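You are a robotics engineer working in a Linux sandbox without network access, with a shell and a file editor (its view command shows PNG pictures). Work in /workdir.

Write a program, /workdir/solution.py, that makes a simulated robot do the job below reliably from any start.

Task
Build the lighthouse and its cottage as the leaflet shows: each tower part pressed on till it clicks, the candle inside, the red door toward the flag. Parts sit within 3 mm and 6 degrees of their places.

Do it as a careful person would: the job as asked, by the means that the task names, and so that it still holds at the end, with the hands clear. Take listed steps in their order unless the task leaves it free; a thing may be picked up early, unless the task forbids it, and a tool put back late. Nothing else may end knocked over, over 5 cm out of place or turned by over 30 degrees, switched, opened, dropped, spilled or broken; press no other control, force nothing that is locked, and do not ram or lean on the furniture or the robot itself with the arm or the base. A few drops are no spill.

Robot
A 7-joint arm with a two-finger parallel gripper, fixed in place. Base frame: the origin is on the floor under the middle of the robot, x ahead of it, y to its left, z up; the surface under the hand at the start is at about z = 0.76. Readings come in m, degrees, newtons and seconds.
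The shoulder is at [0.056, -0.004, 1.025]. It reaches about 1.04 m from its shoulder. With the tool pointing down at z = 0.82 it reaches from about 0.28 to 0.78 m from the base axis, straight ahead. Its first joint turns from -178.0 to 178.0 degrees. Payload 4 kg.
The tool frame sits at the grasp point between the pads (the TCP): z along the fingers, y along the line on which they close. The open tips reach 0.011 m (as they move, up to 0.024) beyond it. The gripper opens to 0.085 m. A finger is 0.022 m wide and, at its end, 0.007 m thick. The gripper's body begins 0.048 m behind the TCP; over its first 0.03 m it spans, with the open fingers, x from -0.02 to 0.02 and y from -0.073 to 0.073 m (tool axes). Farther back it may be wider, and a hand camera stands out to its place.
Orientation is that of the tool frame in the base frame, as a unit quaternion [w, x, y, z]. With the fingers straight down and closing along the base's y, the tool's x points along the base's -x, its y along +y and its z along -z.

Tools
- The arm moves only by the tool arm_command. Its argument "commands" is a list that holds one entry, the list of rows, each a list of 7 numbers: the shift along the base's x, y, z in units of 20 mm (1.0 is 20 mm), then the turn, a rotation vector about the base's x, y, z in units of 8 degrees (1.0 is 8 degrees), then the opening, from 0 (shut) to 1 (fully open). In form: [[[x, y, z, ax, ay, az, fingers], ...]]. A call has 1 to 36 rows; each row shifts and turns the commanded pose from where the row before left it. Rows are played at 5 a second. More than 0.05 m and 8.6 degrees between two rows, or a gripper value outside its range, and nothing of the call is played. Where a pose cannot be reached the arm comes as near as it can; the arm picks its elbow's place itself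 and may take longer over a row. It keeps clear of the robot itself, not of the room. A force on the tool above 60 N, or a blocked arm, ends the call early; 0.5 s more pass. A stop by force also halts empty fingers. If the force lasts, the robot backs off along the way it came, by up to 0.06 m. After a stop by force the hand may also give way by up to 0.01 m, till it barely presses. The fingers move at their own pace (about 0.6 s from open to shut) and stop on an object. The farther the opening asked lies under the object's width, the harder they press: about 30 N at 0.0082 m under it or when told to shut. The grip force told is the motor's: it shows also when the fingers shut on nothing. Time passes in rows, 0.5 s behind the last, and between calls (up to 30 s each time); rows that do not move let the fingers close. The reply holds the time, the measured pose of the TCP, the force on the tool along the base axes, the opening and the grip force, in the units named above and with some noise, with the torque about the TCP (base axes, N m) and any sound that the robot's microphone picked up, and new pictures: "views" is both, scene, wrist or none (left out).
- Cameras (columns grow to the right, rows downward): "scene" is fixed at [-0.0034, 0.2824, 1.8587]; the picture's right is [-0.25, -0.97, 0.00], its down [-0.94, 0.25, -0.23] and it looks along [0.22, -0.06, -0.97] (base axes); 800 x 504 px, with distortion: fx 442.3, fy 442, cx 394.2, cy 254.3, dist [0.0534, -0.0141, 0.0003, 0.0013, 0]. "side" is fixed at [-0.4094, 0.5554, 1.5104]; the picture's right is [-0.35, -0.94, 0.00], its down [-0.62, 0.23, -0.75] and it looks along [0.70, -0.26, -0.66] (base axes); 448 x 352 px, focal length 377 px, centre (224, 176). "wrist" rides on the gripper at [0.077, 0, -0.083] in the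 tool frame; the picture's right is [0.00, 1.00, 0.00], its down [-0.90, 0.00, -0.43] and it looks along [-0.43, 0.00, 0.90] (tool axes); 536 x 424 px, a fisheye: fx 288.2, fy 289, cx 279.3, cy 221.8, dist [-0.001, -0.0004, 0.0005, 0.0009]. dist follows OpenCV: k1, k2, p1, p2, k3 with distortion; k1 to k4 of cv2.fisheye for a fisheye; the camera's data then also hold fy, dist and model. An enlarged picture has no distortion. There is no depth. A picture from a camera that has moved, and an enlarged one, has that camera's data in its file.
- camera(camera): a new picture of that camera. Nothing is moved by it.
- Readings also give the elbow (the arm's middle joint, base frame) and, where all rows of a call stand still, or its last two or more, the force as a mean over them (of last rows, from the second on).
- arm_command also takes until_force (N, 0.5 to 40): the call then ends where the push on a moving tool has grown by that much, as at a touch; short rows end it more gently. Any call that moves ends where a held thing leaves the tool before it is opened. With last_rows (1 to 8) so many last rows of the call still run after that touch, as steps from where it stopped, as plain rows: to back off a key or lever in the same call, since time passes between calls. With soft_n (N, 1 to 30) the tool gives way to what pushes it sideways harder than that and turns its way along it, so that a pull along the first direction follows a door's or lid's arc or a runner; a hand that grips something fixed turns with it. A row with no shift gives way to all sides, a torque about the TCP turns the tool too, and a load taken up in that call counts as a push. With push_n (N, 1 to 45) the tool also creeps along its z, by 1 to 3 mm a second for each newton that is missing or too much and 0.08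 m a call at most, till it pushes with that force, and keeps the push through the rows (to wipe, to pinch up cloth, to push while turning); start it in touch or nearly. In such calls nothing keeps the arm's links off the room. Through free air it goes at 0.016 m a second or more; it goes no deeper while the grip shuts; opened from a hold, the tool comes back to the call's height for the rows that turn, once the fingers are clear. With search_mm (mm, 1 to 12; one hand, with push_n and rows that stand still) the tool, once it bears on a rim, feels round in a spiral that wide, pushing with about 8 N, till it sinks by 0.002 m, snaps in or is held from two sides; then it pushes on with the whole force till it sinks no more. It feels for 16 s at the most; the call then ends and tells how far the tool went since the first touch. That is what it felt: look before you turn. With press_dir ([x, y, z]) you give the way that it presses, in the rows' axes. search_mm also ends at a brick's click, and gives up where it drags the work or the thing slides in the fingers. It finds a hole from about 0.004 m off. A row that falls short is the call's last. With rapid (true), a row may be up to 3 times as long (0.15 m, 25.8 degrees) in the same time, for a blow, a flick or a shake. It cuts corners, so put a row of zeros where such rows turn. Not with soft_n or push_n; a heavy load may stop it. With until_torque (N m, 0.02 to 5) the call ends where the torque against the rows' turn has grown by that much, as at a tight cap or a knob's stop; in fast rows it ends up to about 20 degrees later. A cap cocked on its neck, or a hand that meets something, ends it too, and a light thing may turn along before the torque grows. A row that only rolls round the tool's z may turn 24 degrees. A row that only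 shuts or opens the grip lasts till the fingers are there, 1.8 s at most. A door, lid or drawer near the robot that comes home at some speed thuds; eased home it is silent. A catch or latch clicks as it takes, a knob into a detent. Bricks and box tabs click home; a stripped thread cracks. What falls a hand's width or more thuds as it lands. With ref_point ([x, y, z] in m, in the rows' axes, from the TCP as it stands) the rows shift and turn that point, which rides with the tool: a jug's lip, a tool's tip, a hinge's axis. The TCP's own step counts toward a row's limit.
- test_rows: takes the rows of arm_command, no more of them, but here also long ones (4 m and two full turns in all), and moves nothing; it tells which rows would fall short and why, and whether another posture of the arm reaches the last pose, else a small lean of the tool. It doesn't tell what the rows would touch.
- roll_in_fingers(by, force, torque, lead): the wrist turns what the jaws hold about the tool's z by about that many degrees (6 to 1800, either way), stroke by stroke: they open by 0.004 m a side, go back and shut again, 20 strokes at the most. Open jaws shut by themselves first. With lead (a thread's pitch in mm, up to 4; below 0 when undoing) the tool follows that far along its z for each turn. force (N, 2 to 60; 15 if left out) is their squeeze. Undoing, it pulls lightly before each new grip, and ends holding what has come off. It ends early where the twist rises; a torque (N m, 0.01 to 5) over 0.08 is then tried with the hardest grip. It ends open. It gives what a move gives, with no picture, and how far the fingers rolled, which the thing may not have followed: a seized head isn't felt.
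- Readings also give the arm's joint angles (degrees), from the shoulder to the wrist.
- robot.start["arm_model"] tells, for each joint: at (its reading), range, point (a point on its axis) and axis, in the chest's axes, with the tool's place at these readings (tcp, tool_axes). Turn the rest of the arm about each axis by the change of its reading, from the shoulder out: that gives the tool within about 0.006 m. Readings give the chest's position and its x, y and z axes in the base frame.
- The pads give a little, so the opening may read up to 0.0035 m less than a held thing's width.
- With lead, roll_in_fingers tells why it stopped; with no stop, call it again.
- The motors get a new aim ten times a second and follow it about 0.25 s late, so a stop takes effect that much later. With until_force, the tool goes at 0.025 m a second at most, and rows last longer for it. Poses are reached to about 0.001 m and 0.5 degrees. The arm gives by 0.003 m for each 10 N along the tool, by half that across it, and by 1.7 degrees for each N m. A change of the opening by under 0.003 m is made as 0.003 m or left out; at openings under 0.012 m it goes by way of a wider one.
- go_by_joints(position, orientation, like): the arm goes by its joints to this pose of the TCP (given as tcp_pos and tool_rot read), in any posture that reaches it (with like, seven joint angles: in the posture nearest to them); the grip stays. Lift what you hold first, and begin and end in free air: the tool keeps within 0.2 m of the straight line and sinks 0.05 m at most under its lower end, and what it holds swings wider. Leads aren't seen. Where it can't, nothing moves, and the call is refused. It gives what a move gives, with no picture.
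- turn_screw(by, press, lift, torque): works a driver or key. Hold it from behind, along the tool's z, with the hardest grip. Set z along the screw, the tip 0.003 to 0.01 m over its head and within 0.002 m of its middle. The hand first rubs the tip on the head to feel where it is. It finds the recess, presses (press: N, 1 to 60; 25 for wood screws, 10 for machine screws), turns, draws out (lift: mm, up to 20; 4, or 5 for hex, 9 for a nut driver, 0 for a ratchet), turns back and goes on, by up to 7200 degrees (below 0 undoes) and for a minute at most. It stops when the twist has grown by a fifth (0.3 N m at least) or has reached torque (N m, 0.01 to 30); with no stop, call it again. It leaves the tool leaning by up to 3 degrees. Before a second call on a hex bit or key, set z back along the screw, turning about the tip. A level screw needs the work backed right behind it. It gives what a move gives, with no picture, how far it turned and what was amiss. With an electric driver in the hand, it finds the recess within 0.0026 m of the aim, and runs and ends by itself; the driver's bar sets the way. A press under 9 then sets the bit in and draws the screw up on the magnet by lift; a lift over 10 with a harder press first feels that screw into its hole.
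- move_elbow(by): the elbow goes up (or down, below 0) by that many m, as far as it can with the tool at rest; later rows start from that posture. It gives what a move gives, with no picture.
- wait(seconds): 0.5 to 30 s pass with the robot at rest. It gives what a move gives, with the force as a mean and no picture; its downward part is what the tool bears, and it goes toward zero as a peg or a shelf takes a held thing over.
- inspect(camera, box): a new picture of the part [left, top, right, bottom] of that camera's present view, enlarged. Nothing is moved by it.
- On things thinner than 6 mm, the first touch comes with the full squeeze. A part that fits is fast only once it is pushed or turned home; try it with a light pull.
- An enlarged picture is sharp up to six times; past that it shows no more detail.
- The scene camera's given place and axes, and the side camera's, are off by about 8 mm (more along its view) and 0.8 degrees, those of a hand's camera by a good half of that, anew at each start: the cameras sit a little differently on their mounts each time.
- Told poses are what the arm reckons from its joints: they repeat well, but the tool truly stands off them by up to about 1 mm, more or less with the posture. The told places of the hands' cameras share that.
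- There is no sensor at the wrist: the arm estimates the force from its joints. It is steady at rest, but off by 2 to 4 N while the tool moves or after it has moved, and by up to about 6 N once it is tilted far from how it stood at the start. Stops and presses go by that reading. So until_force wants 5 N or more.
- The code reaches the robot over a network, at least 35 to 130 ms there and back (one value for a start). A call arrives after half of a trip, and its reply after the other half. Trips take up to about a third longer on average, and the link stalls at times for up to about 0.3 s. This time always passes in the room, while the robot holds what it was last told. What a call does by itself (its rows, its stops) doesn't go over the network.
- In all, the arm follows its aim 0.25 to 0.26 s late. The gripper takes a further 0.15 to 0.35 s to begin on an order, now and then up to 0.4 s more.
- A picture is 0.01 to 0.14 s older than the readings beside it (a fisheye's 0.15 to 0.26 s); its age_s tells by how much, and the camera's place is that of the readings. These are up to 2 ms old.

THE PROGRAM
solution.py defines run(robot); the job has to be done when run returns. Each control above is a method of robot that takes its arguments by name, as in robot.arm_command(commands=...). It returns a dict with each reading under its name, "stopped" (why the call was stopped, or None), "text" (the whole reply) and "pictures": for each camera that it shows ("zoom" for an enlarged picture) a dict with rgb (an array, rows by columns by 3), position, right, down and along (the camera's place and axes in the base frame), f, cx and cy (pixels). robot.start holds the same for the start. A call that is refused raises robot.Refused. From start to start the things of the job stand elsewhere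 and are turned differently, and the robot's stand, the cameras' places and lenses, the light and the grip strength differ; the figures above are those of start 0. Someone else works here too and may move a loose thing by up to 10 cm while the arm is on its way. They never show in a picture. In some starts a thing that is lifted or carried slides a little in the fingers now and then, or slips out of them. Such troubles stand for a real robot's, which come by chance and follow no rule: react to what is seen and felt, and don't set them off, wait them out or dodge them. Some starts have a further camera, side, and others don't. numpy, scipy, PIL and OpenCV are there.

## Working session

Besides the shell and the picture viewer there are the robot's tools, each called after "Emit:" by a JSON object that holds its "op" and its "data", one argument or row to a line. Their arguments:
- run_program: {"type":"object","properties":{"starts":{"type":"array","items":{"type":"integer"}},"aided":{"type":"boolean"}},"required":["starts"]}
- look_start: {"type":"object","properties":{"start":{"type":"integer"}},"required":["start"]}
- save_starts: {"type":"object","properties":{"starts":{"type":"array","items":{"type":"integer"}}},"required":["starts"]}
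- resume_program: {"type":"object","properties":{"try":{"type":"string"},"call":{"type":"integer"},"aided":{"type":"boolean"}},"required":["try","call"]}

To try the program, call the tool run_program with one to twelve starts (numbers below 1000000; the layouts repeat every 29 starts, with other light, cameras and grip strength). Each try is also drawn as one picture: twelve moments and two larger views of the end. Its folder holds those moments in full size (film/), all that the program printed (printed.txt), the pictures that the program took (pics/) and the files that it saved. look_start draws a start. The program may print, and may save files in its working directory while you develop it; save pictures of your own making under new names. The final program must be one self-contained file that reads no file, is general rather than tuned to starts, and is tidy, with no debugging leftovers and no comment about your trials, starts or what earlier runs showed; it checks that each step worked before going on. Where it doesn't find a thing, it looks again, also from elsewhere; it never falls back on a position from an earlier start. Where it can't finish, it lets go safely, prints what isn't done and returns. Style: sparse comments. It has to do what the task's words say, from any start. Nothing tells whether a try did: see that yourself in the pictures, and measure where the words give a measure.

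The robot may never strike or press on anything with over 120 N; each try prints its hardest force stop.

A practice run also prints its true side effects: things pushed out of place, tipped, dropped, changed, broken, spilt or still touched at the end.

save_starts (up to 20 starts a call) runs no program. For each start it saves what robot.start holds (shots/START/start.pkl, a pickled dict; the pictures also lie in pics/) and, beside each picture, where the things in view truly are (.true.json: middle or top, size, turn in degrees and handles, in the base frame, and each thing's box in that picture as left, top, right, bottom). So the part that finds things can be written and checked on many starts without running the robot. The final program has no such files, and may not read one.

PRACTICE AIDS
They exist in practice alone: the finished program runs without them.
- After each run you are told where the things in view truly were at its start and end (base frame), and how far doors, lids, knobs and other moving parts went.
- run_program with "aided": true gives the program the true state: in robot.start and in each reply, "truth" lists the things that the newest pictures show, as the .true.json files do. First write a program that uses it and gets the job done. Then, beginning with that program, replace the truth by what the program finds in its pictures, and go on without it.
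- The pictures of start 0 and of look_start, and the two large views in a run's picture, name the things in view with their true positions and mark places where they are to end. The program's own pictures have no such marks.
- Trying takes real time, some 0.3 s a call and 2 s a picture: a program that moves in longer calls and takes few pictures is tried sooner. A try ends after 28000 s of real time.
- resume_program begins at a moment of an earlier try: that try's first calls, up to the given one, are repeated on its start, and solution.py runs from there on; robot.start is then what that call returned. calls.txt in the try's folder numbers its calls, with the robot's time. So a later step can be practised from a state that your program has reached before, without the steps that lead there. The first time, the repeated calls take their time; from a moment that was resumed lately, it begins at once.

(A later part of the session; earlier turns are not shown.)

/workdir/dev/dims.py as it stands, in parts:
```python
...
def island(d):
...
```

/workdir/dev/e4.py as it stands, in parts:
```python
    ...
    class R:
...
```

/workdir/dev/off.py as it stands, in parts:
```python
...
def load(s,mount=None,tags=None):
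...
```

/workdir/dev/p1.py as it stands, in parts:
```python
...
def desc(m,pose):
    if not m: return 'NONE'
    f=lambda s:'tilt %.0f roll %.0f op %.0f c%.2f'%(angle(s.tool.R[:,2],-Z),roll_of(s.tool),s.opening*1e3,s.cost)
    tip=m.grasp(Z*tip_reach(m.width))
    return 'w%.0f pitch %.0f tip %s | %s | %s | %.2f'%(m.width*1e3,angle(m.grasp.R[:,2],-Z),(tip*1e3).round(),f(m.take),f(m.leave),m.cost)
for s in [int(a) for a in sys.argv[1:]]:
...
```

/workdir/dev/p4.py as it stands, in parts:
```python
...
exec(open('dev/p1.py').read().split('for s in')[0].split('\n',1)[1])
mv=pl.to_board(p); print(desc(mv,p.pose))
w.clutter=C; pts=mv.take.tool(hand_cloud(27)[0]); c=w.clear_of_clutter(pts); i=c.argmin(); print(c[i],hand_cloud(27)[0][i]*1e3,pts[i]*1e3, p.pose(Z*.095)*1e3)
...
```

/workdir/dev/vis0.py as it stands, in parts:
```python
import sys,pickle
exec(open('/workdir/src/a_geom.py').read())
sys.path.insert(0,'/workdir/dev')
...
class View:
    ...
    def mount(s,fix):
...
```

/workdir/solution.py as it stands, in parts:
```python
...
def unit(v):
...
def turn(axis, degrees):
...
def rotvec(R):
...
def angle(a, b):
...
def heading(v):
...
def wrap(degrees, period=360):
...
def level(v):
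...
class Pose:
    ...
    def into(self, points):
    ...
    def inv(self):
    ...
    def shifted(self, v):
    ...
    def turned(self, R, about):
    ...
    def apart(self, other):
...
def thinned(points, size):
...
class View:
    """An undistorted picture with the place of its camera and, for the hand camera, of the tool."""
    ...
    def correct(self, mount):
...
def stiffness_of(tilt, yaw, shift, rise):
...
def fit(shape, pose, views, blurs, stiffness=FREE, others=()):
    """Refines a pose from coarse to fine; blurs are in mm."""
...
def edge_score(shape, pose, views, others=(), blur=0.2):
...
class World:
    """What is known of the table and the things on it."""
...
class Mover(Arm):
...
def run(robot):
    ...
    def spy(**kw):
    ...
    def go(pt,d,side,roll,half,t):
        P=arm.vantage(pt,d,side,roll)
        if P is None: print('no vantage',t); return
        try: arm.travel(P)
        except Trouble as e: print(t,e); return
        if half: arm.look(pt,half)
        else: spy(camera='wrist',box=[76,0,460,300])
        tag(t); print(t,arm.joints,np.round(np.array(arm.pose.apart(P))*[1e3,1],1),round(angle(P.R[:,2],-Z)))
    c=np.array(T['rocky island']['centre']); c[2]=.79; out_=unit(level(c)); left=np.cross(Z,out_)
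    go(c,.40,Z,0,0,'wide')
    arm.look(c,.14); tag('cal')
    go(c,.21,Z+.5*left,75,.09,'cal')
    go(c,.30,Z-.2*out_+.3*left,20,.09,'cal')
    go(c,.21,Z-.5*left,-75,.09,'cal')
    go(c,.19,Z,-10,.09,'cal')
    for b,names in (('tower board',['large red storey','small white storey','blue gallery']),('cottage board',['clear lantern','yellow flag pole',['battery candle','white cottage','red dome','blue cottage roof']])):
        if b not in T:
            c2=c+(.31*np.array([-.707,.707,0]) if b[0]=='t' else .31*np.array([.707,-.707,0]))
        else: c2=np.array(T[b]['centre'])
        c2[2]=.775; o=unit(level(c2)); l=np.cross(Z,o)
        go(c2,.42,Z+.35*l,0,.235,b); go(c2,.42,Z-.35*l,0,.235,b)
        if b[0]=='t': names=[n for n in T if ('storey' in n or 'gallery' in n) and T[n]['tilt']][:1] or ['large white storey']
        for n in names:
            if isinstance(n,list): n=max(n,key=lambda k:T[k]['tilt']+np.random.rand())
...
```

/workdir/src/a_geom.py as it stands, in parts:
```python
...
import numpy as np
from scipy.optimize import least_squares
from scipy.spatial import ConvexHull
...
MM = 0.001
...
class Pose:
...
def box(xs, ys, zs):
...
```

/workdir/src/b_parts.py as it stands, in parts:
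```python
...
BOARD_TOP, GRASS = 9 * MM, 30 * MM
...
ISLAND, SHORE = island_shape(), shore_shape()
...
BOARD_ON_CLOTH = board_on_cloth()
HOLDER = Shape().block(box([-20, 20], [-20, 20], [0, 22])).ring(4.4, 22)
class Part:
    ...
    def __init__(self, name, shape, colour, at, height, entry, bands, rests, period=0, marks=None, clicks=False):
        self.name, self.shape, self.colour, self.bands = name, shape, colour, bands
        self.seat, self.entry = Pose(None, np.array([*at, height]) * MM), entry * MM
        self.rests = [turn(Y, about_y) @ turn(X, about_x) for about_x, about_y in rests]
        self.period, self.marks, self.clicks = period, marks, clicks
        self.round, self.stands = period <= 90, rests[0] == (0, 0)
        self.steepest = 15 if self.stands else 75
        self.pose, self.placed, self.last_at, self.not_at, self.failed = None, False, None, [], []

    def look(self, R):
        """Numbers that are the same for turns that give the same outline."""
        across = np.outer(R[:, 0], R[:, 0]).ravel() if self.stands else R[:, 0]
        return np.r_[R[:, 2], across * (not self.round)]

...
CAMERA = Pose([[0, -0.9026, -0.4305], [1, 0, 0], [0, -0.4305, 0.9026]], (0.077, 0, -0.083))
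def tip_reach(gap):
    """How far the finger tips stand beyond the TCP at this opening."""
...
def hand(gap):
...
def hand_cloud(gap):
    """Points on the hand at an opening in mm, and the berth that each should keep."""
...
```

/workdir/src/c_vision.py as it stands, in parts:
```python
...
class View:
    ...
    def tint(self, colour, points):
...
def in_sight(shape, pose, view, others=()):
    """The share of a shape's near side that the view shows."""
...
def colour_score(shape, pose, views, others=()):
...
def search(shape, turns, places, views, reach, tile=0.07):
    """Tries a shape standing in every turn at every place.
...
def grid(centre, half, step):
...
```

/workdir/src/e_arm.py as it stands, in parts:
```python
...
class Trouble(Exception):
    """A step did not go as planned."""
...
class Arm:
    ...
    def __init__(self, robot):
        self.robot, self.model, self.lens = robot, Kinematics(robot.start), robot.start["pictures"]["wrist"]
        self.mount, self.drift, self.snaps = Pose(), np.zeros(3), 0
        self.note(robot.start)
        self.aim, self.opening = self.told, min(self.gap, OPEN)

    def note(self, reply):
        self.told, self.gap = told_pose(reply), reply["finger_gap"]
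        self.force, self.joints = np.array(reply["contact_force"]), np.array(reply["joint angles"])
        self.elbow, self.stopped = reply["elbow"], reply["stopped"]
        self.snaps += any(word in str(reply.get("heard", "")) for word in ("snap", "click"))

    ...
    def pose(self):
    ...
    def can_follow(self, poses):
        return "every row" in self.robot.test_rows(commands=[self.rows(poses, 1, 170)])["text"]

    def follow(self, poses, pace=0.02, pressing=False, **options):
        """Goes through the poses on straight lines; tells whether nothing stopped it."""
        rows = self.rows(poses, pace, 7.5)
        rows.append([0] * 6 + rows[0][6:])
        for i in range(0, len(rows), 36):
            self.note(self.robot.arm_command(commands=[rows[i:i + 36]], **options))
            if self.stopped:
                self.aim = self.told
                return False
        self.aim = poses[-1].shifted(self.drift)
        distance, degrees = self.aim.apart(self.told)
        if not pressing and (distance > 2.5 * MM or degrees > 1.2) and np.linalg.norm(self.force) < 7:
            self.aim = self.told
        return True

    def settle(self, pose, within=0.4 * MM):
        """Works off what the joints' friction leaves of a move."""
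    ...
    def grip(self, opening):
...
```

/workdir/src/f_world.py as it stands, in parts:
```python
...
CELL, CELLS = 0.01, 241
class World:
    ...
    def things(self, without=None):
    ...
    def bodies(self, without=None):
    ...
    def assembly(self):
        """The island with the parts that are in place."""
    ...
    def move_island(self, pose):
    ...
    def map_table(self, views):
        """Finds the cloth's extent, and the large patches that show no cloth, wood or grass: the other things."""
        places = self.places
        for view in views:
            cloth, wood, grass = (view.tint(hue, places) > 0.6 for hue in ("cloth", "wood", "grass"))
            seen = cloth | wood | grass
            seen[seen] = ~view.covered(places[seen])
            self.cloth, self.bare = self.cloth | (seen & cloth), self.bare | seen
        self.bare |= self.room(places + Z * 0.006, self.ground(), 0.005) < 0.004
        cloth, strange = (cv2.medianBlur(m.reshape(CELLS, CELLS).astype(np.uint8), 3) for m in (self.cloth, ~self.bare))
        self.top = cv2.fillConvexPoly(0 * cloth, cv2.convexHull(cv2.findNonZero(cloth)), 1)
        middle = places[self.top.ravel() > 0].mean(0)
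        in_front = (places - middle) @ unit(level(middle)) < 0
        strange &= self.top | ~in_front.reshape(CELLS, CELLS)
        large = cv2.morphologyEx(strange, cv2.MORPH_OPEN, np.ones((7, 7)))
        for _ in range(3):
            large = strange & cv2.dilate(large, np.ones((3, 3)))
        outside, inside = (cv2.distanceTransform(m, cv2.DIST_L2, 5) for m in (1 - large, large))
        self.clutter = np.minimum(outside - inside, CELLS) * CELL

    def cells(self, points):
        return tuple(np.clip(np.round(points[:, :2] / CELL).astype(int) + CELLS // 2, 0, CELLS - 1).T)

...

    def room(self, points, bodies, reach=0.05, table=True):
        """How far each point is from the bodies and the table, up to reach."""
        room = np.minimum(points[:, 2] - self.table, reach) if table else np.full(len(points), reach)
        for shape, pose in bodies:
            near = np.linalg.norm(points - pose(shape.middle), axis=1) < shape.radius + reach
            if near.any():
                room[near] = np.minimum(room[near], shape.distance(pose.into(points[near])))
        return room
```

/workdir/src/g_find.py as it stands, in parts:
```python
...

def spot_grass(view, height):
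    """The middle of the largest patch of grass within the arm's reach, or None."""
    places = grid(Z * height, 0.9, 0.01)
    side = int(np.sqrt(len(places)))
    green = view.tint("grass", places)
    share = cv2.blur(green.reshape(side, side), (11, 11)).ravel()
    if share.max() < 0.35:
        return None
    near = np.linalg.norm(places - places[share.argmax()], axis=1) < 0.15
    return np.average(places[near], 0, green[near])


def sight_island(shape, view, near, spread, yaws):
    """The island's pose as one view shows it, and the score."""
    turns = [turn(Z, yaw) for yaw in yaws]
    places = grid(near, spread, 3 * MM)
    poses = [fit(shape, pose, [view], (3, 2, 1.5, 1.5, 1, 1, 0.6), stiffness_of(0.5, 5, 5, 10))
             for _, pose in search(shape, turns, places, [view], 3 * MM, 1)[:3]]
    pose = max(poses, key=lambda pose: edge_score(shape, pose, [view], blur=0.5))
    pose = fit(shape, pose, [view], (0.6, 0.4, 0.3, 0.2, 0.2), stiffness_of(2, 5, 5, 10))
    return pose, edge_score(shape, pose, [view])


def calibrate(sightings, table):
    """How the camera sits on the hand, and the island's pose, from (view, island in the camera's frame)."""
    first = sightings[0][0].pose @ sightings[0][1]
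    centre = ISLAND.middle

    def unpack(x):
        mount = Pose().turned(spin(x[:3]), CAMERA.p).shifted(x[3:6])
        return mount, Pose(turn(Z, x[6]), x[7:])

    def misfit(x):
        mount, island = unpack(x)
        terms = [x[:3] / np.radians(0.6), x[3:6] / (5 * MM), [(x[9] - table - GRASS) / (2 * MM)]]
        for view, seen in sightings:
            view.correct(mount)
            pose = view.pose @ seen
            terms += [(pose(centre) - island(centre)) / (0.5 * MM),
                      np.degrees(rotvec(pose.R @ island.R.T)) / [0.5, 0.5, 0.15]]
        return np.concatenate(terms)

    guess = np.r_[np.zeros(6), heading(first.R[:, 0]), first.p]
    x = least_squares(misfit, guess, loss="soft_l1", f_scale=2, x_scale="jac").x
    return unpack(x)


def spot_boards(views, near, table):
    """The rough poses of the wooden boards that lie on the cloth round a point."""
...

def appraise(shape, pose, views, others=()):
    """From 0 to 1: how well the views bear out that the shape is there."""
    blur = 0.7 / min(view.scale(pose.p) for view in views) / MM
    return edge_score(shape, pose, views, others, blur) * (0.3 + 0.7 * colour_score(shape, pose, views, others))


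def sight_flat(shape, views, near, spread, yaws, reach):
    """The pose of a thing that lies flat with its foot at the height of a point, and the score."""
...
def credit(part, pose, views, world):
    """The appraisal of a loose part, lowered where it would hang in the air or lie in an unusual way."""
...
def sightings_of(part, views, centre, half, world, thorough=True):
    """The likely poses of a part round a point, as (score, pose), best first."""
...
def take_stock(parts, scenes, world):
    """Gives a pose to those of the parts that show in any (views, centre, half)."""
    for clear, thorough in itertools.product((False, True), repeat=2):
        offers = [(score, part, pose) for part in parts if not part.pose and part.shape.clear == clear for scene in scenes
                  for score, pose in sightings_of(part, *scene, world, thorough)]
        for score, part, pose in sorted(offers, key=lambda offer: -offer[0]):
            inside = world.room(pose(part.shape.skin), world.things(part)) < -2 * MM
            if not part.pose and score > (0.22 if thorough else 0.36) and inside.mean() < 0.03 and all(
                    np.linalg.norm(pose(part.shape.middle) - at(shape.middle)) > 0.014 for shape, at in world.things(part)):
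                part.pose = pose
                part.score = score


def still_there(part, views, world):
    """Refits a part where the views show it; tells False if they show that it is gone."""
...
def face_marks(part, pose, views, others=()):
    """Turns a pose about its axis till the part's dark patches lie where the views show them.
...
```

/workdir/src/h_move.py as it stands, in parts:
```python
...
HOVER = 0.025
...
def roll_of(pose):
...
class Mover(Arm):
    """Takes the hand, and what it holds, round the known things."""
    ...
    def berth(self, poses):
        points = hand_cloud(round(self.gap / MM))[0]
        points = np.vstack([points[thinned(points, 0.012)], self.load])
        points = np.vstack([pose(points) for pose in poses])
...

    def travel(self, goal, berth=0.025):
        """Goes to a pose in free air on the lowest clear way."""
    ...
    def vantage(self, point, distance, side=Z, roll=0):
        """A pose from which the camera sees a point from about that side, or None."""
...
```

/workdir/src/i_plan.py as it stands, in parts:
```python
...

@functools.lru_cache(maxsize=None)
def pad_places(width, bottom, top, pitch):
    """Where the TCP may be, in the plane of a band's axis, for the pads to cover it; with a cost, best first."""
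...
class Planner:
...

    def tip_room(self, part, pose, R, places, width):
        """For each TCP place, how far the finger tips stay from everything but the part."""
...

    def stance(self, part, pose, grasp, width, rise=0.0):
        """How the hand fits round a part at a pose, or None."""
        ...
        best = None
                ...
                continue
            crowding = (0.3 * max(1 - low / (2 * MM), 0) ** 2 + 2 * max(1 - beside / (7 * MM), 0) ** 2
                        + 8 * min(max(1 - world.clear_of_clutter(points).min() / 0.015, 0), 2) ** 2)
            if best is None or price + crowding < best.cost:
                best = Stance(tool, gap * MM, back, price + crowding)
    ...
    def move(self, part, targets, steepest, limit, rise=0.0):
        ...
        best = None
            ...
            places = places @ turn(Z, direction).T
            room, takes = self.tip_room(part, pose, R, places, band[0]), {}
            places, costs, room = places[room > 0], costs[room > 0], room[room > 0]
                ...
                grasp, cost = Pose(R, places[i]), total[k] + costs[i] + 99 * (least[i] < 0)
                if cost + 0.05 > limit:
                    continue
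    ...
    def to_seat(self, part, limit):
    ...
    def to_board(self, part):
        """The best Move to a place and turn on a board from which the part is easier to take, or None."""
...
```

```bash
cd /workdir && python3 - <<'E'
p='/workdir/src/f_world.py'; s=open(p).read()
s=s.replace("self.clutter = np.minimum(outside - inside, CELLS) * CELL","self.clutter = np.minimum(outside - inside + large - 0.5, CELLS) * CELL")
a=s.index("    def cells"); b=s.index("    def room")
s=s[:a]+'''    @staticmethod
    def read(chart, points):
        return map_coordinates(chart, points[:, :2].T / CELL + CELLS // 2, float, order=1, mode="nearest")

    def clear_of_clutter(self, points):
        """How far each point is from the other things on the table, which are low or lean back."""
        height = points[:, 2] - self.table
        return np.maximum(self.read(self.clutter, points) + 0.5 * np.maximum(height - 0.08, 0), height - 0.3)

    def open_table(self, points):
        near_top = cv2.dilate(self.top, np.ones((3, 3)))
        return (self.read(near_top, points) > 0.5) & (self.read(self.clutter, points) > -0.02)

'''+s[b:]
open(p,'w').write(s)
p='/workdir/src/a_geom.py'; s=open(p).read()
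s=s.replace("from scipy.optimize","from scipy.ndimage import map_coordinates\nfrom scipy.optimize")
open(p,'w').write(s)
p='/workdir/src/i_plan.py'; s=open(p).read()
a=s.index("    def tip_room"); b=s.index("    def stance")
s=s[:a]+'''    def tip_costs(self, part, pose, R, places, width):
        """For each TCP place, how tight it is for the finger tips."""
        across = np.outer([-1, 1], np.array([0.5, 5, 10]) + width / 2).ravel()
        tips = box([-11, 0, 11], across, [0]) * MM + Z * tip_reach(width * MM)
        points = pose(places[:, None] + tips @ R.T).reshape(-1, 3)
        room, clear = (a.reshape(len(places), -1).min(1) for a in (
            self.world.room(points, self.world.bodies(part), 0.004), self.world.clear_of_clutter(points)))
        return 0.6 * lack(room, 3 * MM) + 99 * (room < 0) + 4 * lack(clear, 0.012)

'''+s[b:]
s=s.replace('''            crowding = (0.3 * max(1 - low / (2 * MM), 0) ** 2 + 2 * max(1 - beside / (7 * MM), 0) ** 2
                        + 8 * min(max(1 - world.clear_of_clutter(points).min() / 0.015, 0), 2) ** 2)
''','''            crowding = (0.3 * lack(low, 2 * MM) + 2 * lack(beside, 7 * MM)
                        + 4 * lack(world.clear_of_clutter(points).min(), 0.012))
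''')
a=s.index("            room, takes = "); b=s.index("                if cost + 0.05 > limit")
s=s[:a]+'''            tight, takes = self.tip_costs(part, pose, R, places, band[0]), {}
            places, costs, tight = (a[tight < 99] for a in (places, costs, tight))
            for k in np.argsort(total)[:6] if len(places) else ():
                if total[k] + costs[0] + 0.05 > limit:
                    break
                target = targets[k][0]
                tighter = np.maximum(tight, self.tip_costs(part, target, R, places, band[0]))
                i = np.argmin(costs + tighter)
                grasp, cost = Pose(R, places[i]), total[k] + costs[i] + 99 * (tighter[i] >= 99)
'''+s[b:]
s=s.replace('''@functools.lru_cache(maxsize=None)
def pad_places''','''def lack(room, wanted):
    return np.clip(1 - room / wanted, 0, 2) ** 2


@functools.lru_cache(maxsize=None)
def pad_places''')
open(p,'w').write(s)
E
OMP_NUM_THREADS=1 python3 dev/p1.py 16 9 19
```

```text
== 16
flag          T90 NONE 0.1s
   stage w10 pitch 135 tip [-0.  2. 98.] | tilt 45 roll 27 op 27 c4.89 | tilt 45 roll -88 op 27 c0.17 | 10.83 1.9s
flag          T90 w13 pitch 60 tip [ 0. -1. 32.] | tilt 30 roll -91 op 31 c0.24 | tilt 60 roll 46 op 31 c0.05 | 4.27 0.7s
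== 9
flag          T90 NONE 0.1s
   stage w6 pitch 120 tip [ 0. -0. 65.] | tilt 30 roll 23 op 24 c0.30 | tilt 30 roll 62 op 24 c0.17 | 3.02 0.4s
flag          T90 w6 pitch 60 tip [ 0. -0. 55.] | tilt 30 roll 60 op 24 c0.19 | tilt 60 roll 24 op 24 c0.03 | 3.74 0.6s
== 19
flag          T90 w13 pitch 60 tip [ 0. -1. 32.] | tilt 30 roll -92 op 31 c0.18 | tilt 60 roll -40 op 31 c0.14 | 4.33 1.8s
candle        T90 NONE 0.0s
   stage w24 pitch 60 tip [-0. -0. 11.] | tilt 33 roll 101 op 42 c0.88 | tilt 60 roll -38 op 42 c0.12 | 6.66 0.8s
candle        T0 w24 pitch 0 tip [0. 0. 9.] | tilt 0 roll -7 op 42 c0.00 | tilt 0 roll -6 op 42 c0.00 | 0.97 0.2s
```

```bash
cd /workdir && ls runs/009_start3 runs/009_start3/pics | head -40; cat runs/009_start3/pics/$(ls runs/009_start3/pics | grep json | sed -n 3p); head -20 runs/009_start3/calls.txt; df -h . | tail -1; python3 -c "
import pickle
d=pickle.load(open('runs/009_start3/views.pkl','rb')); print(d['truth']['yellow flag pole'], d['truth']['battery candle']); print({k:v for k,v in d['views'][3]['pic'].items() if k!='rgb'}, d['views'][3]['pic']['rgb'].shape)"
```

```text
runs/009_start3:
calls.txt
film
film.png
pics
printed.txt
solution.py
views.pkl

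runs/009_start3/pics:
000_scene.json
000_scene.png
000_side.json
000_side.png
000_wrist.json
000_wrist.png
001_zoom.json
001_zoom.png
006_zoom.json
006_zoom.png
007_zoom.json
007_zoom.png
010_zoom.json
010_zoom.png
014_zoom.json
014_zoom.png
018_zoom.json
018_zoom.png
021_zoom.json
021_zoom.png
025_zoom.json
025_zoom.png
028_zoom.json
028_zoom.png
032_zoom.json
032_zoom.png
035_zoom.json
035_zoom.png
039_zoom.json
039_zoom.png
{"position": [0.3874, 0.1348, 1.131], "right": [-0.0011, 1.0, -0.001], "down": [0.9024, 0.0015, 0.4308], "along": [0.4308, -0.0004, -0.9024], "f": 288.2, "cx": 279.3, "cy": 221.8, "fy": 289.0, "dist": [-0.001, -0.0004, 0.0005, 0.0009], "model": "fisheye", "age_s": 0.209}1 0.1 s inspect
2 2.3 s move_elbow
3 2.4 s test_rows
4 8.4 s arm_command
5 8.6 s inspect
6 8.7 s inspect
7 8.9 s test_rows
8 12.5 s arm_command
9 12.7 s inspect
10 12.8 s test_rows
11 16.0 s arm_command
12 16.1 s inspect
13 16.3 s test_rows
14 21.7 s arm_command
15 21.8 s inspect
16 22.0 s test_rows
17 25.2 s arm_command
18 25.3 s inspect
19 25.5 s test_rows
20 29.1 s arm_command
/dev/vda        252G  1.9G   80G   3% /
{'name': 'yellow flag pole', 'centre': [0.84, 0.027, 0.764], 'size': [0.04, 0.013, 0.099], 'yaw': 174.0, 'tilt': 90, 'foot_top_z': [0.755, 0.774]} {'name': 'battery candle', 'centre': [0.72, 0.292, 0.785], 'size': [0.024, 0.024, 0.033], 'yaw': -4.0, 'tilt': 0, 'foot_top_z': [0.769, 0.802]}
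{'position': array([0.4275, 0.4394, 0.9777]), 'right': array([0.9117, 0.394 , 0.1165]), 'down': array([ 0.2386, -0.7386,  0.6305]), 'along': array([ 0.3345, -0.547 , -0.7674]), 'f': 529.7, 'cx': 267.3, 'cy': 434.6, 'age_s': 0.227} (536, 536, 3)
```

```bash
cd /workdir && python3 - <<'E'
p='/workdir/src/g_find.py'; s=open(p).read()
a=s.index("def spot_grass"); b=s.index("def calibrate")
s=s[:a]+'''def spot_grass(view, height):
    """The middles of the large patches of grass within the arm's reach, the largest first."""
    places = grid(Z * height, 0.9, 0.01)
    side = int(np.sqrt(len(places)))
    green, spots = view.tint("grass", places), []
    share = cv2.blur(green.reshape(side, side), (11, 11)).ravel()
    while share.max() > 0.35 and len(spots) < 3:
        near = np.linalg.norm(places - places[share.argmax()], axis=1) < 0.15
        spots.append(np.average(places[near], 0, green[near]))
        share[near] = 0
    return spots


def sight_island(shape, view, near, spread, yaws, others=()):
    """The island's pose as one view shows it, and the score."""
    places = grid(near + Z * shape.skin[:, 2].min(), spread, 3 * MM)
    poses = [fit(shape, pose, [view], (3, 2, 1.5, 1.5, 1, 1, 0.6), stiffness_of(0.5, 5, 5, 10), others)
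             for _, pose in search(shape, [turn(Z, yaw) for yaw in yaws], places, [view], 3 * MM, 1)[:3]]
    pose = max(poses, key=lambda pose: edge_score(shape, pose, [view], others, 0.5))
    pose = fit(shape, pose, [view], (0.6, 0.4, 0.3, 0.2, 0.2), stiffness_of(2, 5, 5, 10), others)
    return pose, appraise(shape, pose, [view], others, False)


'''+s[b:]
s=s.replace('''def appraise(shape, pose, views, others=()):''','''def appraise(shape, pose, views, others=(), by_colour=True):''')
s=s.replace('''    return edge_score(shape, pose, views, others, blur) * (0.3 + 0.7 * colour_score(shape, pose, views, others))''',
'''    score = edge_score(shape, pose, views, others, blur)
    return score * (0.3 + 0.7 * colour_score(shape, pose, views, others)) if by_colour else score''')
s=s.replace("                part.score = score\n","")
open(p,'w').write(s)

p='/workdir/src/e_arm.py'; s=open(p).read()
a=s.index("    def look(self")
s=s[:a]+'''    def picture(self, corners):
        view = View(self.robot.inspect(camera="wrist", box=[int(c) for c in corners])["pictures"]["zoom"])
        view.tool, view.gap = Pose(self.told.R, view.told.p - self.told.R @ CAMERA.p), self.gap
        view.correct(self.mount)
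        self.drift = self.told.p - view.tool.p
        return view

    def look(self, point, half):
        """An enlarged picture from the hand camera that spans so far round a point."""
        v = (self.pose @ self.mount @ CAMERA).into(point)
        centre = unit(v[:2]) * np.radians(angle(v, Z)) * self.lens["f"] + [self.lens["cx"], self.lens["cy"]]
        reach = min(np.arctan(half / np.linalg.norm(v)) * self.lens["f"], 170)
        centre = np.clip(centre, 60, self.frame - 60)
        return self.picture(np.r_[np.maximum(centre - reach, 0), np.minimum(centre + reach, self.frame)])

    def look_wide(self):
        return self.picture(np.tile(self.frame, 2) * [0.04, 0, 0.96, 0.71])
'''
s=s.replace('''        self.mount, self.drift, self.snaps = Pose(), np.zeros(3), 0
''','''        self.frame = np.array(self.lens["rgb"].shape[1::-1])
        self.mount, self.drift, self.snaps = Pose(), np.zeros(3), 0
''')
open(p,'w').write(s)

p='/workdir/src/h_move.py'; s=open(p).read()
s=s.replace("points = hand_cloud(round(self.gap / MM))[0]","points = hand_cloud(round(max(self.gap, self.opening) / MM))[0]")
open(p,'w').write(s)
E
cat > src/j_scout.py <<'E'


# ---------------------------------------------------------------- looking round

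# where the camera stands: distance, lean away from the robot, lean to its left, roll
ROUND_ISLAND = [(0.21, 0, 0.5, 75), (0.3, -0.2, 0.3, 20), (0.21, 0, -0.5, -75), (0.19, 0, 0, -10)]
FROM_AFAR = [(0.42, 0, 0.35, 0), (0.42, 0, -0.35, 0)]
CLOSE_UP = [(0.2, -0.2, 0.6, 40), (0.2, -0.2, -0.6, -40)]
OVERHEAD = (0.4, 0, 0, 0)
SCAN = 0.23


class Scout:
    """Takes the camera round and keeps the world up to date."""

    def __init__(self, robot, arm, world):
        self.robot, self.arm, self.world = robot, arm, world

    def visit(self, point, stop):
        distance, away, left, roll = stop
        out = unit(level(point))
        pose = self.arm.vantage(point, distance, Z + away * out + left * np.cross(Z, out), roll)
        if pose:
            self.arm.travel(pose)
        return pose is not None

    def views_of(self, point, half, stops):
        views = [self.arm.look(point, half) for stop in stops if self.visit(point, stop)]
        if not views:
            raise Trouble("the camera cannot get there")
        return views

    def overviews(self):
        """Views of the table: from the fixed cameras, then from the hand at several headings."""
        for name, picture in self.robot.start["pictures"].items():
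            if name != "wrist":
                corners = [0, 0, *picture["rgb"].shape[1::-1]]
                yield View(self.robot.inspect(camera=name, box=corners)["pictures"]["zoom"])
        for degrees in (0, 40, 80, -40, -80):
            if self.visit(turn(Z, degrees) @ X * 0.55 + Z * self.world.table, OVERHEAD):
                yield self.arm.look_wide()

    def find_island(self):
        """Finds the island and, by it, how the camera sits on the hand. Gives wide views of the table."""
        height = self.world.table + GRASS
        for overview in self.overviews():
            for spot in spot_grass(overview, height):
                if not self.visit(spot, OVERHEAD):
                    continue
                wide = self.arm.look_wide()
                spot = min(spot_grass(wide, height) or [spot], key=lambda other: np.linalg.norm(other - spot))
                view = self.arm.look(spot, 0.14)
                pose, score = sight_island(ISLAND, view, spot, 0.045, range(0, 360, 5))
                if score > 0.3 and self.gauge(view, pose):
                    wide.correct(self.arm.mount)
                    return [overview, wide]
        raise Trouble("the island is not in sight")

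    def gauge(self, view, pose):
        arm, world = self.arm, self.world
        world.move_island(pose)
        sightings = [(view, view.pose.inv() @ pose)]
        for stop in ROUND_ISLAND:
            if self.visit(pose.p, stop):
                view = arm.look(pose.p, 0.09)
                seen, score = sight_island(ISLAND, view, level(pose.p) + Z * (world.table + GRASS), 0.018,
                                           [heading(pose.R[:, 0])])
                if score > 0.3:
                    sightings.append((view, view.pose.inv() @ seen))
        if len(sightings) < 4:
            return False
        arm.mount, island = calibrate(sightings, world.table)
        world.move_island(island)
        return True

    def check_island(self, view, held=()):
        """Refits the island where it was, or else looks for it again; tells whether it had stayed."""
        world, shape = self.world, self.world.assembly()
        pose = fit(shape, world.island, [view], (1.5, 1, 0.7, 0.5, 0.3, 0.2), stiffness_of(0.01, 0.5, 3, 0.5), held)
        if appraise(shape, pose, [view], held, False) > 0.3:
            world.move_island(pose)
            return True
        for stop in (OVERHEAD, *FROM_AFAR):
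            if not self.visit(world.island.p, stop):
                continue
            view = self.arm.look(world.island.p, 0.22)
            spots = [spot for spot in spot_grass(view, world.island.p[2]) if np.linalg.norm(spot - world.island.p) < 0.2]
            for spot in spots[:1] + [world.island.p]:
                pose, score = sight_island(shape, self.arm.look(spot, 0.15), spot, 0.045, range(0, 360, 5))
                if score > 0.3:
                    world.move_island(Pose(pose.R, level(pose.p) + Z * world.island.p[2]))
                    return False
        raise Trouble("the island is not in sight")

    def note_board(self, views, near, spread, yaws):
        """Takes note of a board near a point, and of the block on it, if the views show them."""
        world = self.world
        score, board = sight_flat(BOARD_ON_CLOTH, views, level(near) + Z * world.table, spread, yaws, 0.005)
        if score > 0.5:
            world.boards = [other for other in world.boards if np.linalg.norm(other.p - board.p) > 0.2] + [board]
            score, holder = sight_flat(HOLDER, views, board.p, 0.125, [heading(board.R[:, 0])], 0.003)
            world.holder = holder if score > 0.4 else world.holder

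    def survey(self):
        """Finds the island, the boards and as many parts as show on and round the boards."""
        world, scenes = self.world, []
        overviews = self.find_island()
        side = np.cross(Z, unit(level(world.island.p)))
        for shift in (0, 0.3, -0.3):
            if shift and self.visit(world.island.p + shift * side, OVERHEAD):
                overviews = [self.arm.look_wide()]
            world.map_table(overviews[-1:])
            for _, rough in spot_boards(overviews, world.island.p, world.table):
                if all(np.linalg.norm(rough.p - board.p) > 0.15 for board in world.boards):
                    views = self.views_of(rough.p, SCAN, FROM_AFAR)
                    self.note_board(views, rough.p, 0.05, heading(rough.R[:, 0]) + np.r_[-8:9:4, 82:99:4])
                    world.map_table(views)
                    scenes.append((views, rough.p, SCAN))
            if len(world.boards) > 1:
                break
        take_stock(world.parts, scenes, world)

    def review(self, views, but=None):
        """Updates the loose parts that the views should show."""
        for part in self.world.parts:
            if part.pose and not part.placed and part is not but and not still_there(part, views, self.world):
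                part.lose()

    def scan(self, centre):
        world = self.world
        views = self.views_of(centre, SCAN, FROM_AFAR)
        for board in list(world.boards):
            if np.linalg.norm(board.p - centre) < 0.15 and edge_score(BOARD_ON_CLOTH, board, views, blur=0.6) < 0.45:
                self.note_board(views, board.p, 0.12, heading(board.R[:, 0]) + np.r_[-44:45:4])
        world.map_table(views)
        self.review(views)
        return views, centre, SCAN

    def haunts(self, part):
        """The places to look for a part: where it was last, the boards, the island, then along the table."""
        world = self.world
        side = np.cross(Z, unit(level(world.island.p))) if len(world.boards) < 2 else unit(
            world.boards[0].p - world.boards[1].p)
        places = [board.p for board in world.boards] + [world.island.p + shift * side for shift in (0, 0.55, -0.55)]
        if part.last_at is not None:
            places = [part.last_at] + sorted(places, key=lambda place: np.linalg.norm(place - part.last_at))
        return [level(place) + Z * (world.table + BOARD_TOP) for place in places]

    def confirm(self, part):
        """Looks closely at a part; tells whether it is where it was thought to be."""
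        world, shape = self.world, part.shape
        centre, others = part.pose(shape.middle), world.things(part)
        views = self.views_of(centre, max(0.07, shape.radius + 0.025), CLOSE_UP)
        self.review(views, part)
        pose = fit(shape, part.pose, views, np.geomspace(3, 0.3, 9), others=others)
        found = sightings_of(part, views, centre, 0.021, world) + [(credit(part, pose, views, world), pose)]
        score, pose = max(found, key=lambda f: f[0])
        if score < 0.25:
            part.not_at.append(centre)
            part.lose()
            return False
        part.pose, part.views = pose, views
        if part.marks is not None:
            self.face(part, views)
        return True

    def face(self, part, views):
        """Tells the turn of a part by its windows, or by its door, for which a long wall has to show."""
        pose, margin = face_marks(part, part.pose, views, self.world.things(part))
        centre = pose(part.shape.middle)
        out = unit(level(centre))
        for normal in sorted((pose.R[:, 1], -pose.R[:, 1]), key=lambda normal: normal @ out):
            if not part.round and margin < 1:
                stop = (0.2, 0.9 * normal @ out, 0.9 * normal @ np.cross(Z, out), 0)
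                views = views + self.views_of(centre, 0.05, [stop])
                pose, margin = face_marks(part, pose, views, self.world.things(part))
        part.pose = pose

    def locate(self, part):
        """Makes sure of a loose part's pose, hunting for it if need be."""
        if part.pose and self.confirm(part):
            return
        for centre in self.haunts(part):
            try:
                scene = self.scan(centre)
            except Trouble:
                continue
            for _ in range(3):
                take_stock([other for other in self.world.parts if not other.pose], [scene], self.world)
                if not part.pose:
                    break
                if self.confirm(part):
                    return
        part.not_at.clear()
        raise Trouble("it is nowhere in sight")
E
cat > src/k_job.py <<'E'


# ---------------------------------------------------------------- the job

TRIES = 7


class Builder:
    def __init__(self, robot):
        self.world = World()
        self.arm = Mover(robot, self.world)
        self.scout, self.planner = Scout(robot, self.arm, self.world), Planner(self.world, self.arm.model)
        self.part, self.move, self.grasp = None, None, None

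    def holding(self):
        return max(self.move.width - 0.0045, 0.002) < self.arm.gap < self.move.width + 0.004

    def held_pose(self):
        return self.arm.pose @ self.grasp.inv()

    def back_off(self, stance):
        tool = self.arm.pose
        self.arm.follow([tool.shifted(-stance.back * tool.R[:, 2])], 0.012)

    def reach_for(self, part, move):
        """Brings the open fingers round a part, after a last look at it."""
        arm, take, shape, others = self.arm, move.take, part.shape, self.world.things(part)
        arm.opening = take.opening
        arm.travel(take.tool.shifted(-take.back * take.tool.R[:, 2]))
        view = arm.look(part.pose(shape.middle), shape.radius + 0.012)
        seen = fit(shape, part.pose, [view], (1.5, 1, 0.7, 0.5, 0.3), stiffness_of(1, 3, 2, 1), others)
        if in_sight(shape, seen, view, others) > 0.4:
            if appraise(shape, seen, [view], others) < 0.18 or seen.apart(part.pose)[0] > 0.004:
                raise Trouble("it has moved")
            part.pose = fit(shape, seen, part.views + [view], (0.7, 0.5, 0.3), others=others)
        tool = part.pose @ move.grasp
        part.failed.append(tool)
        arm.settle(tool.shifted(-take.back * tool.R[:, 2]), 0.7 * MM)
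        if arm.follow([tool.shifted(-0.006 * tool.R[:, 2])], 0.005, until_force=9):
            arm.follow([tool], 0.003, until_force=7)
        if np.linalg.norm(arm.pose.p - tool.p) > 0.003:
            self.back_off(take)
            raise Trouble("the fingers met something")
        if not arm.stopped:
            arm.settle(tool, 0.6 * MM)

    def take(self, part, move):
        self.reach_for(part, move)
        arm = self.arm
        arm.grip(0)
        tool = arm.pose
        self.part, self.move = part, move
        self.grasp = Pose(move.grasp.R, part.pose.into(tool.p) - move.grasp.R[:, 1] * (
            (part.pose.into(tool.p) - move.grasp.p) @ move.grasp.R[:, 1]))
        if not self.holding():
            self.let_go(move.take)
            raise Trouble("the fingers missed it")
        part.last_at, part.pose = part.pose.p, None
        arm.load = self.grasp.into(part.shape.skin[thinned(part.shape.skin, 0.008)])

    def let_go(self, stance):
        """Eases off, opens the fingers and draws back."""
        arm, part = self.arm, self.part
        arm.follow([arm.pose], pressing=True)
        part.pose = self.held_pose() if self.holding() else part.pose
        self.part, arm.load = None, arm.load[:0]
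        arm.grip(stance.opening)
        self.back_off(stance)

    def check_grasp(self, view):
        """Finds how the part sits in the fingers; it may have slid."""
        if not self.holding():
            raise Trouble("it slipped out")
        shape, guess, tool = self.part.shape, self.held_pose(), self.arm.pose
        fits = [fit(shape, guess, [view], (1.5, 1, 0.7, 0.5, 0.3, 0.2), stiffness_of(1, 2, 2, 2))]
        if appraise(shape, fits[0], [view]) < 0.4:
            for x, z, degrees in itertools.product((0, -0.005, 0.005), (0, 0.005, 0.01), (0, -12, 12)):
                start = guess.turned(turn(tool.R[:, 1], degrees), tool.p).shifted(tool.R @ [x, 0, z])
                fits.append(fit(shape, start, [view], (2, 1.5, 1, 0.7, 0.5, 0.3, 0.2), stiffness_of(4, 4, 3, 3)))
        score, pose = max(((appraise(shape, pose, [view]), pose) for pose in fits), key=lambda f: f[0])
        if score < 0.15:
            raise Trouble("it sits askew in the fingers")
        self.grasp = pose.inv() @ tool

    def look_at_load(self):
        view = self.arm.look(self.held_pose()(self.part.shape.middle), self.part.shape.radius + 0.012)
        self.check_grasp(view)
        return view

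    def lift(self):
        if not self.arm.follow([self.arm.pose.shifted(Z * 0.025)], 0.008) or not self.holding():
            raise Trouble("it slipped out")

    def hover(self, tool):
        """Carries the part to a pose, or as little above it as keeps it clear."""
        for _ in range(12):
            if self.arm.berth([tool]) > 0.012:
                break
            tool = tool.shifted(Z * 0.008)
        self.arm.travel(tool)

    def set_down(self, target, stance):
        """Lowers the part on to the table or a board till that bears it."""
        arm = self.arm
        arm.travel((target @ self.grasp).shifted(Z * 0.02))
        arm.follow([(target @ self.grasp).shifted(-Z * 0.005)], 0.003, True, until_force=6)
        self.let_go(stance)

    def restage(self, part, move):
        self.take(part, move)
        self.lift()
        self.arm.travel(move.leave.tool.shifted(Z * 0.03))
        self.look_at_load()
        self.set_down(move.target, move.leave)

    def line_up(self, seat):
        """Brings the part just over its seat, given in the island's frame; gives the tool's pose when it is home."""
        arm, world, part = self.arm, self.world, self.part
        for _ in range(3):
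            home = world.island @ seat @ self.grasp
            self.hover(home.shifted(Z * (part.entry + HOVER) - 0.05 * part.stands * unit(level(home.R[:, 0]))))
            view = arm.look(world.island(seat.p + Z * part.entry), 0.075)
            if not self.scout.check_island(view, [(part.shape, self.held_pose())]):
                continue
            self.look_at_load()
            over = (world.island @ seat @ self.grasp).shifted(Z * (part.entry + 0.005))
            if not arm.follow([Pose(over.R, level(over.p) + Z * arm.pose.p[2])]) or not arm.follow([over], 0.005,
                                                                                                    until_force=9):
                raise Trouble("it met something over its seat")
            self.look_at_load()
            home = world.island @ seat @ self.grasp
            arm.settle(home.shifted(Z * (part.entry + 0.004)))
            return home
        raise Trouble("the island keeps moving")

    def slide_on(self, home):
        """Lowers the part on to its seat; tells whether it went over the rim."""
        self.arm.follow([home.shifted(-Z * 0.004)], 0.0025, True, until_force=7)
        return self.arm.pose.p[2] - home.p[2] < 0.0035

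    def press(self, home):
        """Presses the part on, harder each time, till it clicks."""
        arm, before = self.arm, self.arm.snaps
        for depth in (0.012, 0.016, 0.02, 0.024):
            arm.follow([home.shifted(-Z * depth)], 0.003, True)
            if arm.snaps > before:
                return True
        return False

    def fit_on(self, part, move):
        arm, seat = self.arm, self.world.island.inv() @ move.target
        self.take(part, move)
        self.lift()
        for _ in range(3):
            home = self.line_up(seat)
            before = arm.snaps
            if self.slide_on(home):
                break
            arm.follow([arm.pose.shifted(Z * 0.015)], 0.005)
        else:
            raise Trouble("it does not go on")
        clicked = not part.clicks or arm.snaps > before or self.press(home)
        self.let_go(move.leave)
        part.pose = self.world.island @ seat
        if not clicked:
            raise Trouble("it did not click")

    def on_seat(self, part):
        """Whether a look at the part shows it upright on its seat, in any turn."""
        shape, world = part.shape, self.world
        view = self.arm.look(part.pose(shape.middle), shape.radius + 0.02)
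        pose = fit(shape, part.pose, [view], (1.5, 1, 0.7, 0.5, 0.3), stiffness_of(2, 5, 2, 1), world.things(part))
        part.pose, part.views = pose, [view]
        off = np.linalg.norm(pose.p - world.island(part.seat.p))
        return appraise(shape, pose, [view], world.things(part)) > 0.2 and off < 0.0025 and angle(pose.R[:, 2], Z) < 5

    def turn_flag(self, part):
        """Turns the standing flag by its grip till the pennant points as in the leaflet."""
        arm, seat = self.arm, self.world.island @ part.seat
        part.pose = Pose(turn(Z, heading(part.pose.R[:, 0])), seat.p)
        if part.pose.apart(seat)[1] < 3:
            return
        move = self.planner.move(part, [(seat, 0)], 0, 14)
        if not move:
            raise Trouble("the fingers cannot get round it")
        self.take(part, move)
        tool = arm.pose
        degrees = roll_of(seat @ self.grasp) - roll_of(tool)
        arm.follow([tool.turned(turn(Z, degrees * share), seat.p) for share in np.linspace(0.1, 1, 10)])
        arm.settle(tool.turned(turn(Z, degrees), seat.p), 1 * MM)
        self.let_go(move.leave)

    def attempt(self, part):
        """One go at a part; tells whether it is in place."""
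        self.scout.locate(part)
        move = self.planner.to_seat(part, 4 if part.stands else 5.5) if not part.staged else None
        if not move and not part.staged and (staging := self.planner.to_board(part)):
            self.restage(part, staging)
            part.staged, part.failed = True, []
            return False
        move = move or self.planner.to_seat(part, 10)
        part.staged = False
        if not move:
            raise Trouble("the fingers cannot get round it")
        self.fit_on(part, move)
        if not self.on_seat(part):
            raise Trouble("it does not sit right")
        if not part.stands:
            self.turn_flag(part)
            if not self.on_seat(part):
                raise Trouble("it does not sit right")
        return True

    def recover(self):
        """Frees the hand: a part that is still held goes back to where it was taken."""
        part, arm = self.part, self.arm
        if not part:
            return
        if self.holding():
            try:
                arm.follow([arm.pose.shifted(Z * 0.02)], 0.008)
                return self.set_down(self.move.take.tool @ self.move.grasp.inv(), self.move.take)
            except Trouble:
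                pass
        if self.holding():
            arm.follow([arm.pose.shifted(-Z * 0.35)], 0.005, True, until_force=6)
        part.last_at = arm.pose.p
        self.let_go(self.move.take)

    def build(self, part):
        trouble = "it is hard to get at"
        for _ in range(TRIES):
            try:
                if self.attempt(part):
                    part.placed, part.views = True, []
                    self.world.move_island(self.world.island)
                    return None
            except Trouble as error:
                trouble = str(error)
                self.recover()
        return trouble


def run(robot):
    builder = Builder(robot)
    builder.scout.survey()
    for part in builder.world.parts:
        trouble = builder.build(part)
        if trouble:
            print(f"Not done: the {part.name}: {trouble}")
            break
    builder.scout.visit(builder.world.island.p, OVERHEAD)
E
python3 - <<'E'
p='/workdir/src/b_parts.py'; s=open(p).read()
s=s.replace("""        self.pose, self.placed, self.last_at, self.not_at, self.failed = None, False, None, [], []
""","""        self.pose, self.placed, self.staged, self.last_at = None, False, False, None
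        self.views, self.not_at, self.failed = [], [], []

    def lose(self):
        self.last_at, self.pose = self.pose.p, None
""")
open(p,'w').write(s)
E
cat > dev/spy.py <<'E'


import pickle, time, traceback, sys
np.set_printoptions(precision=1, suppress=True, linewidth=200)
_NAMES={'cottage':'white cottage','flag':'yellow flag pole','roof':'blue cottage roof','gallery':'blue gallery','candle':'battery candle','lantern':'clear lantern','dome':'red dome'}
_S=dict(n=0,T={},clock=0,log=[],b=None,seen=set())
def _say(*a): print('%4d %4.0f'%(_S['n'],_S['clock']),*a,flush=True)
class _Robot:
    def __init__(s,r): s.r=r
    def __getattr__(s,k):
        f=getattr(s.r,k)
        if k in('start','Refused'): return f
        def g(**kw):
            _S['n']+=1
            try: r=f(**kw)
            except s.r.Refused as e: _say('REFUSED',k,e); raise
            _S['clock']=r.get('clock',_S['clock'])
            if k=='inspect':
                _S['seen']=set()
                for t in r.get('truth',[]) or []: _S['T'][t['name']]=t; _S['seen'].add(t['name'])
                a=_S['b'].arm
                _S['log'].append(dict(n=_S['n'],told=(a.told.R,a.told.p),gap=a.gap,kw=kw,pic={k:v for k,v in r['pictures']['zoom'].items() if k!='rgb'},truth=r.get('truth'),who=[f.name for f in traceback.extract_stack()[-9:-1]]))
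            elif k=='test_rows':
                if 'every row' not in r['text']: _say('  test_rows:',r['text'][:300].replace('\n',' '))
            elif r.get('stopped') or 'heard' in r['text']:
                _say('  ',k,'stopped:',str(r.get('stopped'))[:90],'heard:',r.get('heard'),'F',r['contact_force'],'gap',r['finger_gap'])
            return r
        return g
def _err(part,pose):
    t=_S['T'].get(_NAMES.get(part.name,part.name))
    if not t or not pose: return 'no truth' if pose else 'NO POSE'
    c=pose(part.shape.middle); off=_S.get('off',np.zeros(3))
    return 'd%s tilt %.1f/%s yaw %.0f/%s%s'%((c-off-t['centre'])*1e3,angle(pose.R[:,2],Z),t['tilt'],heading(pose.R[:,0]),t['yaw'],'' if t['name'] in _S['seen'] else ' (old)')
def _wrap(cls,name,after=None,before=None):
    f=getattr(cls,name)
    def g(self,*a,**k):
        if before: before(self,*a)
        t=time.process_time()
        try: r=f(self,*a,**k)
        except Trouble as e:
            if name in('attempt','survey','travel'): _say('TROUBLE in',name,':',e)
            raise
        if after: after(self,r,time.process_time()-t,*a)
        return r
    setattr(cls,name,g)
def _desc(m):
    if not m: return 'NONE'
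    f=lambda s:'tilt %.0f roll %.0f op %.0f c%.2f'%(angle(s.tool.R[:,2],-Z),roll_of(s.tool),s.opening*1e3,s.cost)
    return 'w%.0f pitch %.0f tip %s | %s | %s | %.2f'%(m.width*1e3,angle(m.grasp.R[:,2],-Z),(m.grasp(Z*tip_reach(m.width))*1e3).round(),f(m.take),f(m.leave),m.cost)
def _isl(w):
    t=_S['T'].get('rocky island')
    return t and '%s %.1f'%((w.island.p-_S.get('off',0)-[*t['centre'][:2],.79])*1e3,wrap(heading(w.island.R[:,0])-t['yaw']))
def _gauged(s,r,t,*a):
    _say('gauge',r,_isl(s.world),'mount',np.degrees(rotvec(s.arm.mount.R)),(s.arm.mount(CAMERA.p)-CAMERA.p)*1e3)
    t=_S['T'].get('rocky island'); _S['mount']=(s.arm.mount.R,s.arm.mount.p)
    if t: _S['off']=s.world.island.p-[*t['centre'][:2],.79]
_wrap(Scout,'gauge',_gauged)
_wrap(Scout,'survey',lambda s,r,t:_say('survey %.0fs boards %d holder %s missing'%(t,len(s.world.boards),bool(s.world.holder)),[p.name for p in s.world.parts if not p.pose]))
_wrap(Scout,'confirm',lambda s,r,t,p:_say(' confirm',p.name,r,_err(p,p.pose),'%.2f'%appraise(p.shape,p.pose,p.views,s.world.things(p)) if r else ''))
_wrap(Scout,'scan',lambda s,r,t,c:_say(' scan',c*1e3,[p.name for p in s.world.parts if not p.pose]))
_wrap(Part,'lose',lambda s,r,t:_say(' LOST',s.name))
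_wrap(Scout,'check_island',lambda s,r,t,v,held=():_say(' island',r,_isl(s.world),'%.2f'%appraise(s.world.assembly(),s.world.island,[v],held,False)))
_wrap(Planner,'to_seat',lambda s,r,t,*a:_say(' to_seat',_desc(r),'%.1fs'%t))
_wrap(Planner,'to_board',lambda s,r,t,*a:_say(' to_board',_desc(r),'%.1fs'%t))
_wrap(Builder,'attempt',None,lambda s,p:_say('==',p.name))
_wrap(Mover,'travel')
_wrap(Builder,'reach_for',lambda s,r,t,p,m:_say(' reach',_err(p,p.pose),'tool err',(s.arm.pose.p-(p.pose@m.grasp).p)*1e3,'F',s.arm.force,'q',s.arm.joints.round()))
_wrap(Builder,'take',lambda s,r,t,p,m:_say(' took gap %.1f'%(s.arm.gap*1e3)))
def _cg(s,r,t,v):
    d=_S['g0'].inv()@s.grasp; s_=s.part.shape
    _say(' grasp change',(d.inv()(_S['g0'].into(s_.middle))-_S['g0'].into(s_.middle))*1e3,np.degrees(rotvec(d.R.T)),'%.2f'%appraise(s_,s.held_pose(),[v]),_err(s.part,s.held_pose()))
_wrap(Builder,'check_grasp',_cg,lambda s,v:_S.update(g0=s.grasp))
_wrap(Builder,'line_up',lambda s,r,t,seat:_say(' lined up',(s.arm.pose.p-r.p)*1e3,'%.1f'%s.arm.pose.apart(r)[1],'F',s.arm.force))
_wrap(Builder,'slide_on',lambda s,r,t,h:_say(' slid',r,(s.arm.pose.p-h.p)*1e3,'F',s.arm.force))
_wrap(Builder,'press',lambda s,r,t,h:_say(' press',r,(s.arm.pose.p-h.p)*1e3,'F',s.arm.force))
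_wrap(Builder,'on_seat',lambda s,r,t,p:_say(' on_seat',r,(s.world.island.into(p.pose.p)-p.seat.p)*1e3,'yaw %.1f'%heading(s.world.island.R.T@p.pose.R[:,0]),'%.2f'%appraise(p.shape,p.pose,p.views,s.world.things(p)),_err(p,p.pose)))
_init=Builder.__init__
def _binit(s,r): _S['b']=s; _init(s,r)
Builder.__init__=_binit
_run=run
def run(robot):
    for t in robot.start.get('truth',[]) or []: _S['T'][t['name']]=t
    try: _run(_Robot(robot))
    except Exception: print(traceback.format_exc())
    _say('END cpu %.0f'%time.process_time(),[p.name for p in _S['b'].world.parts if not p.placed])
    pickle.dump(dict(log=_S['log'],mount=_S.get('mount')),open('log.pkl','wb'))
    print('\n'*3000)
E
cat > mk.sh <<'E'
#!/bin/sh
cd /workdir
cat src/*.py > solution.py
[ "$1" = final ] || cat dev/spy.py >> solution.py
python3 -m py_compile solution.py && (python3 -m pyflakes solution.py 2>/dev/null; true)
E
chmod +x mk.sh; ./mk.sh; wc -l solution.py; python3 --version
```

```text
1899 solution.py
Python 3.13.15
```

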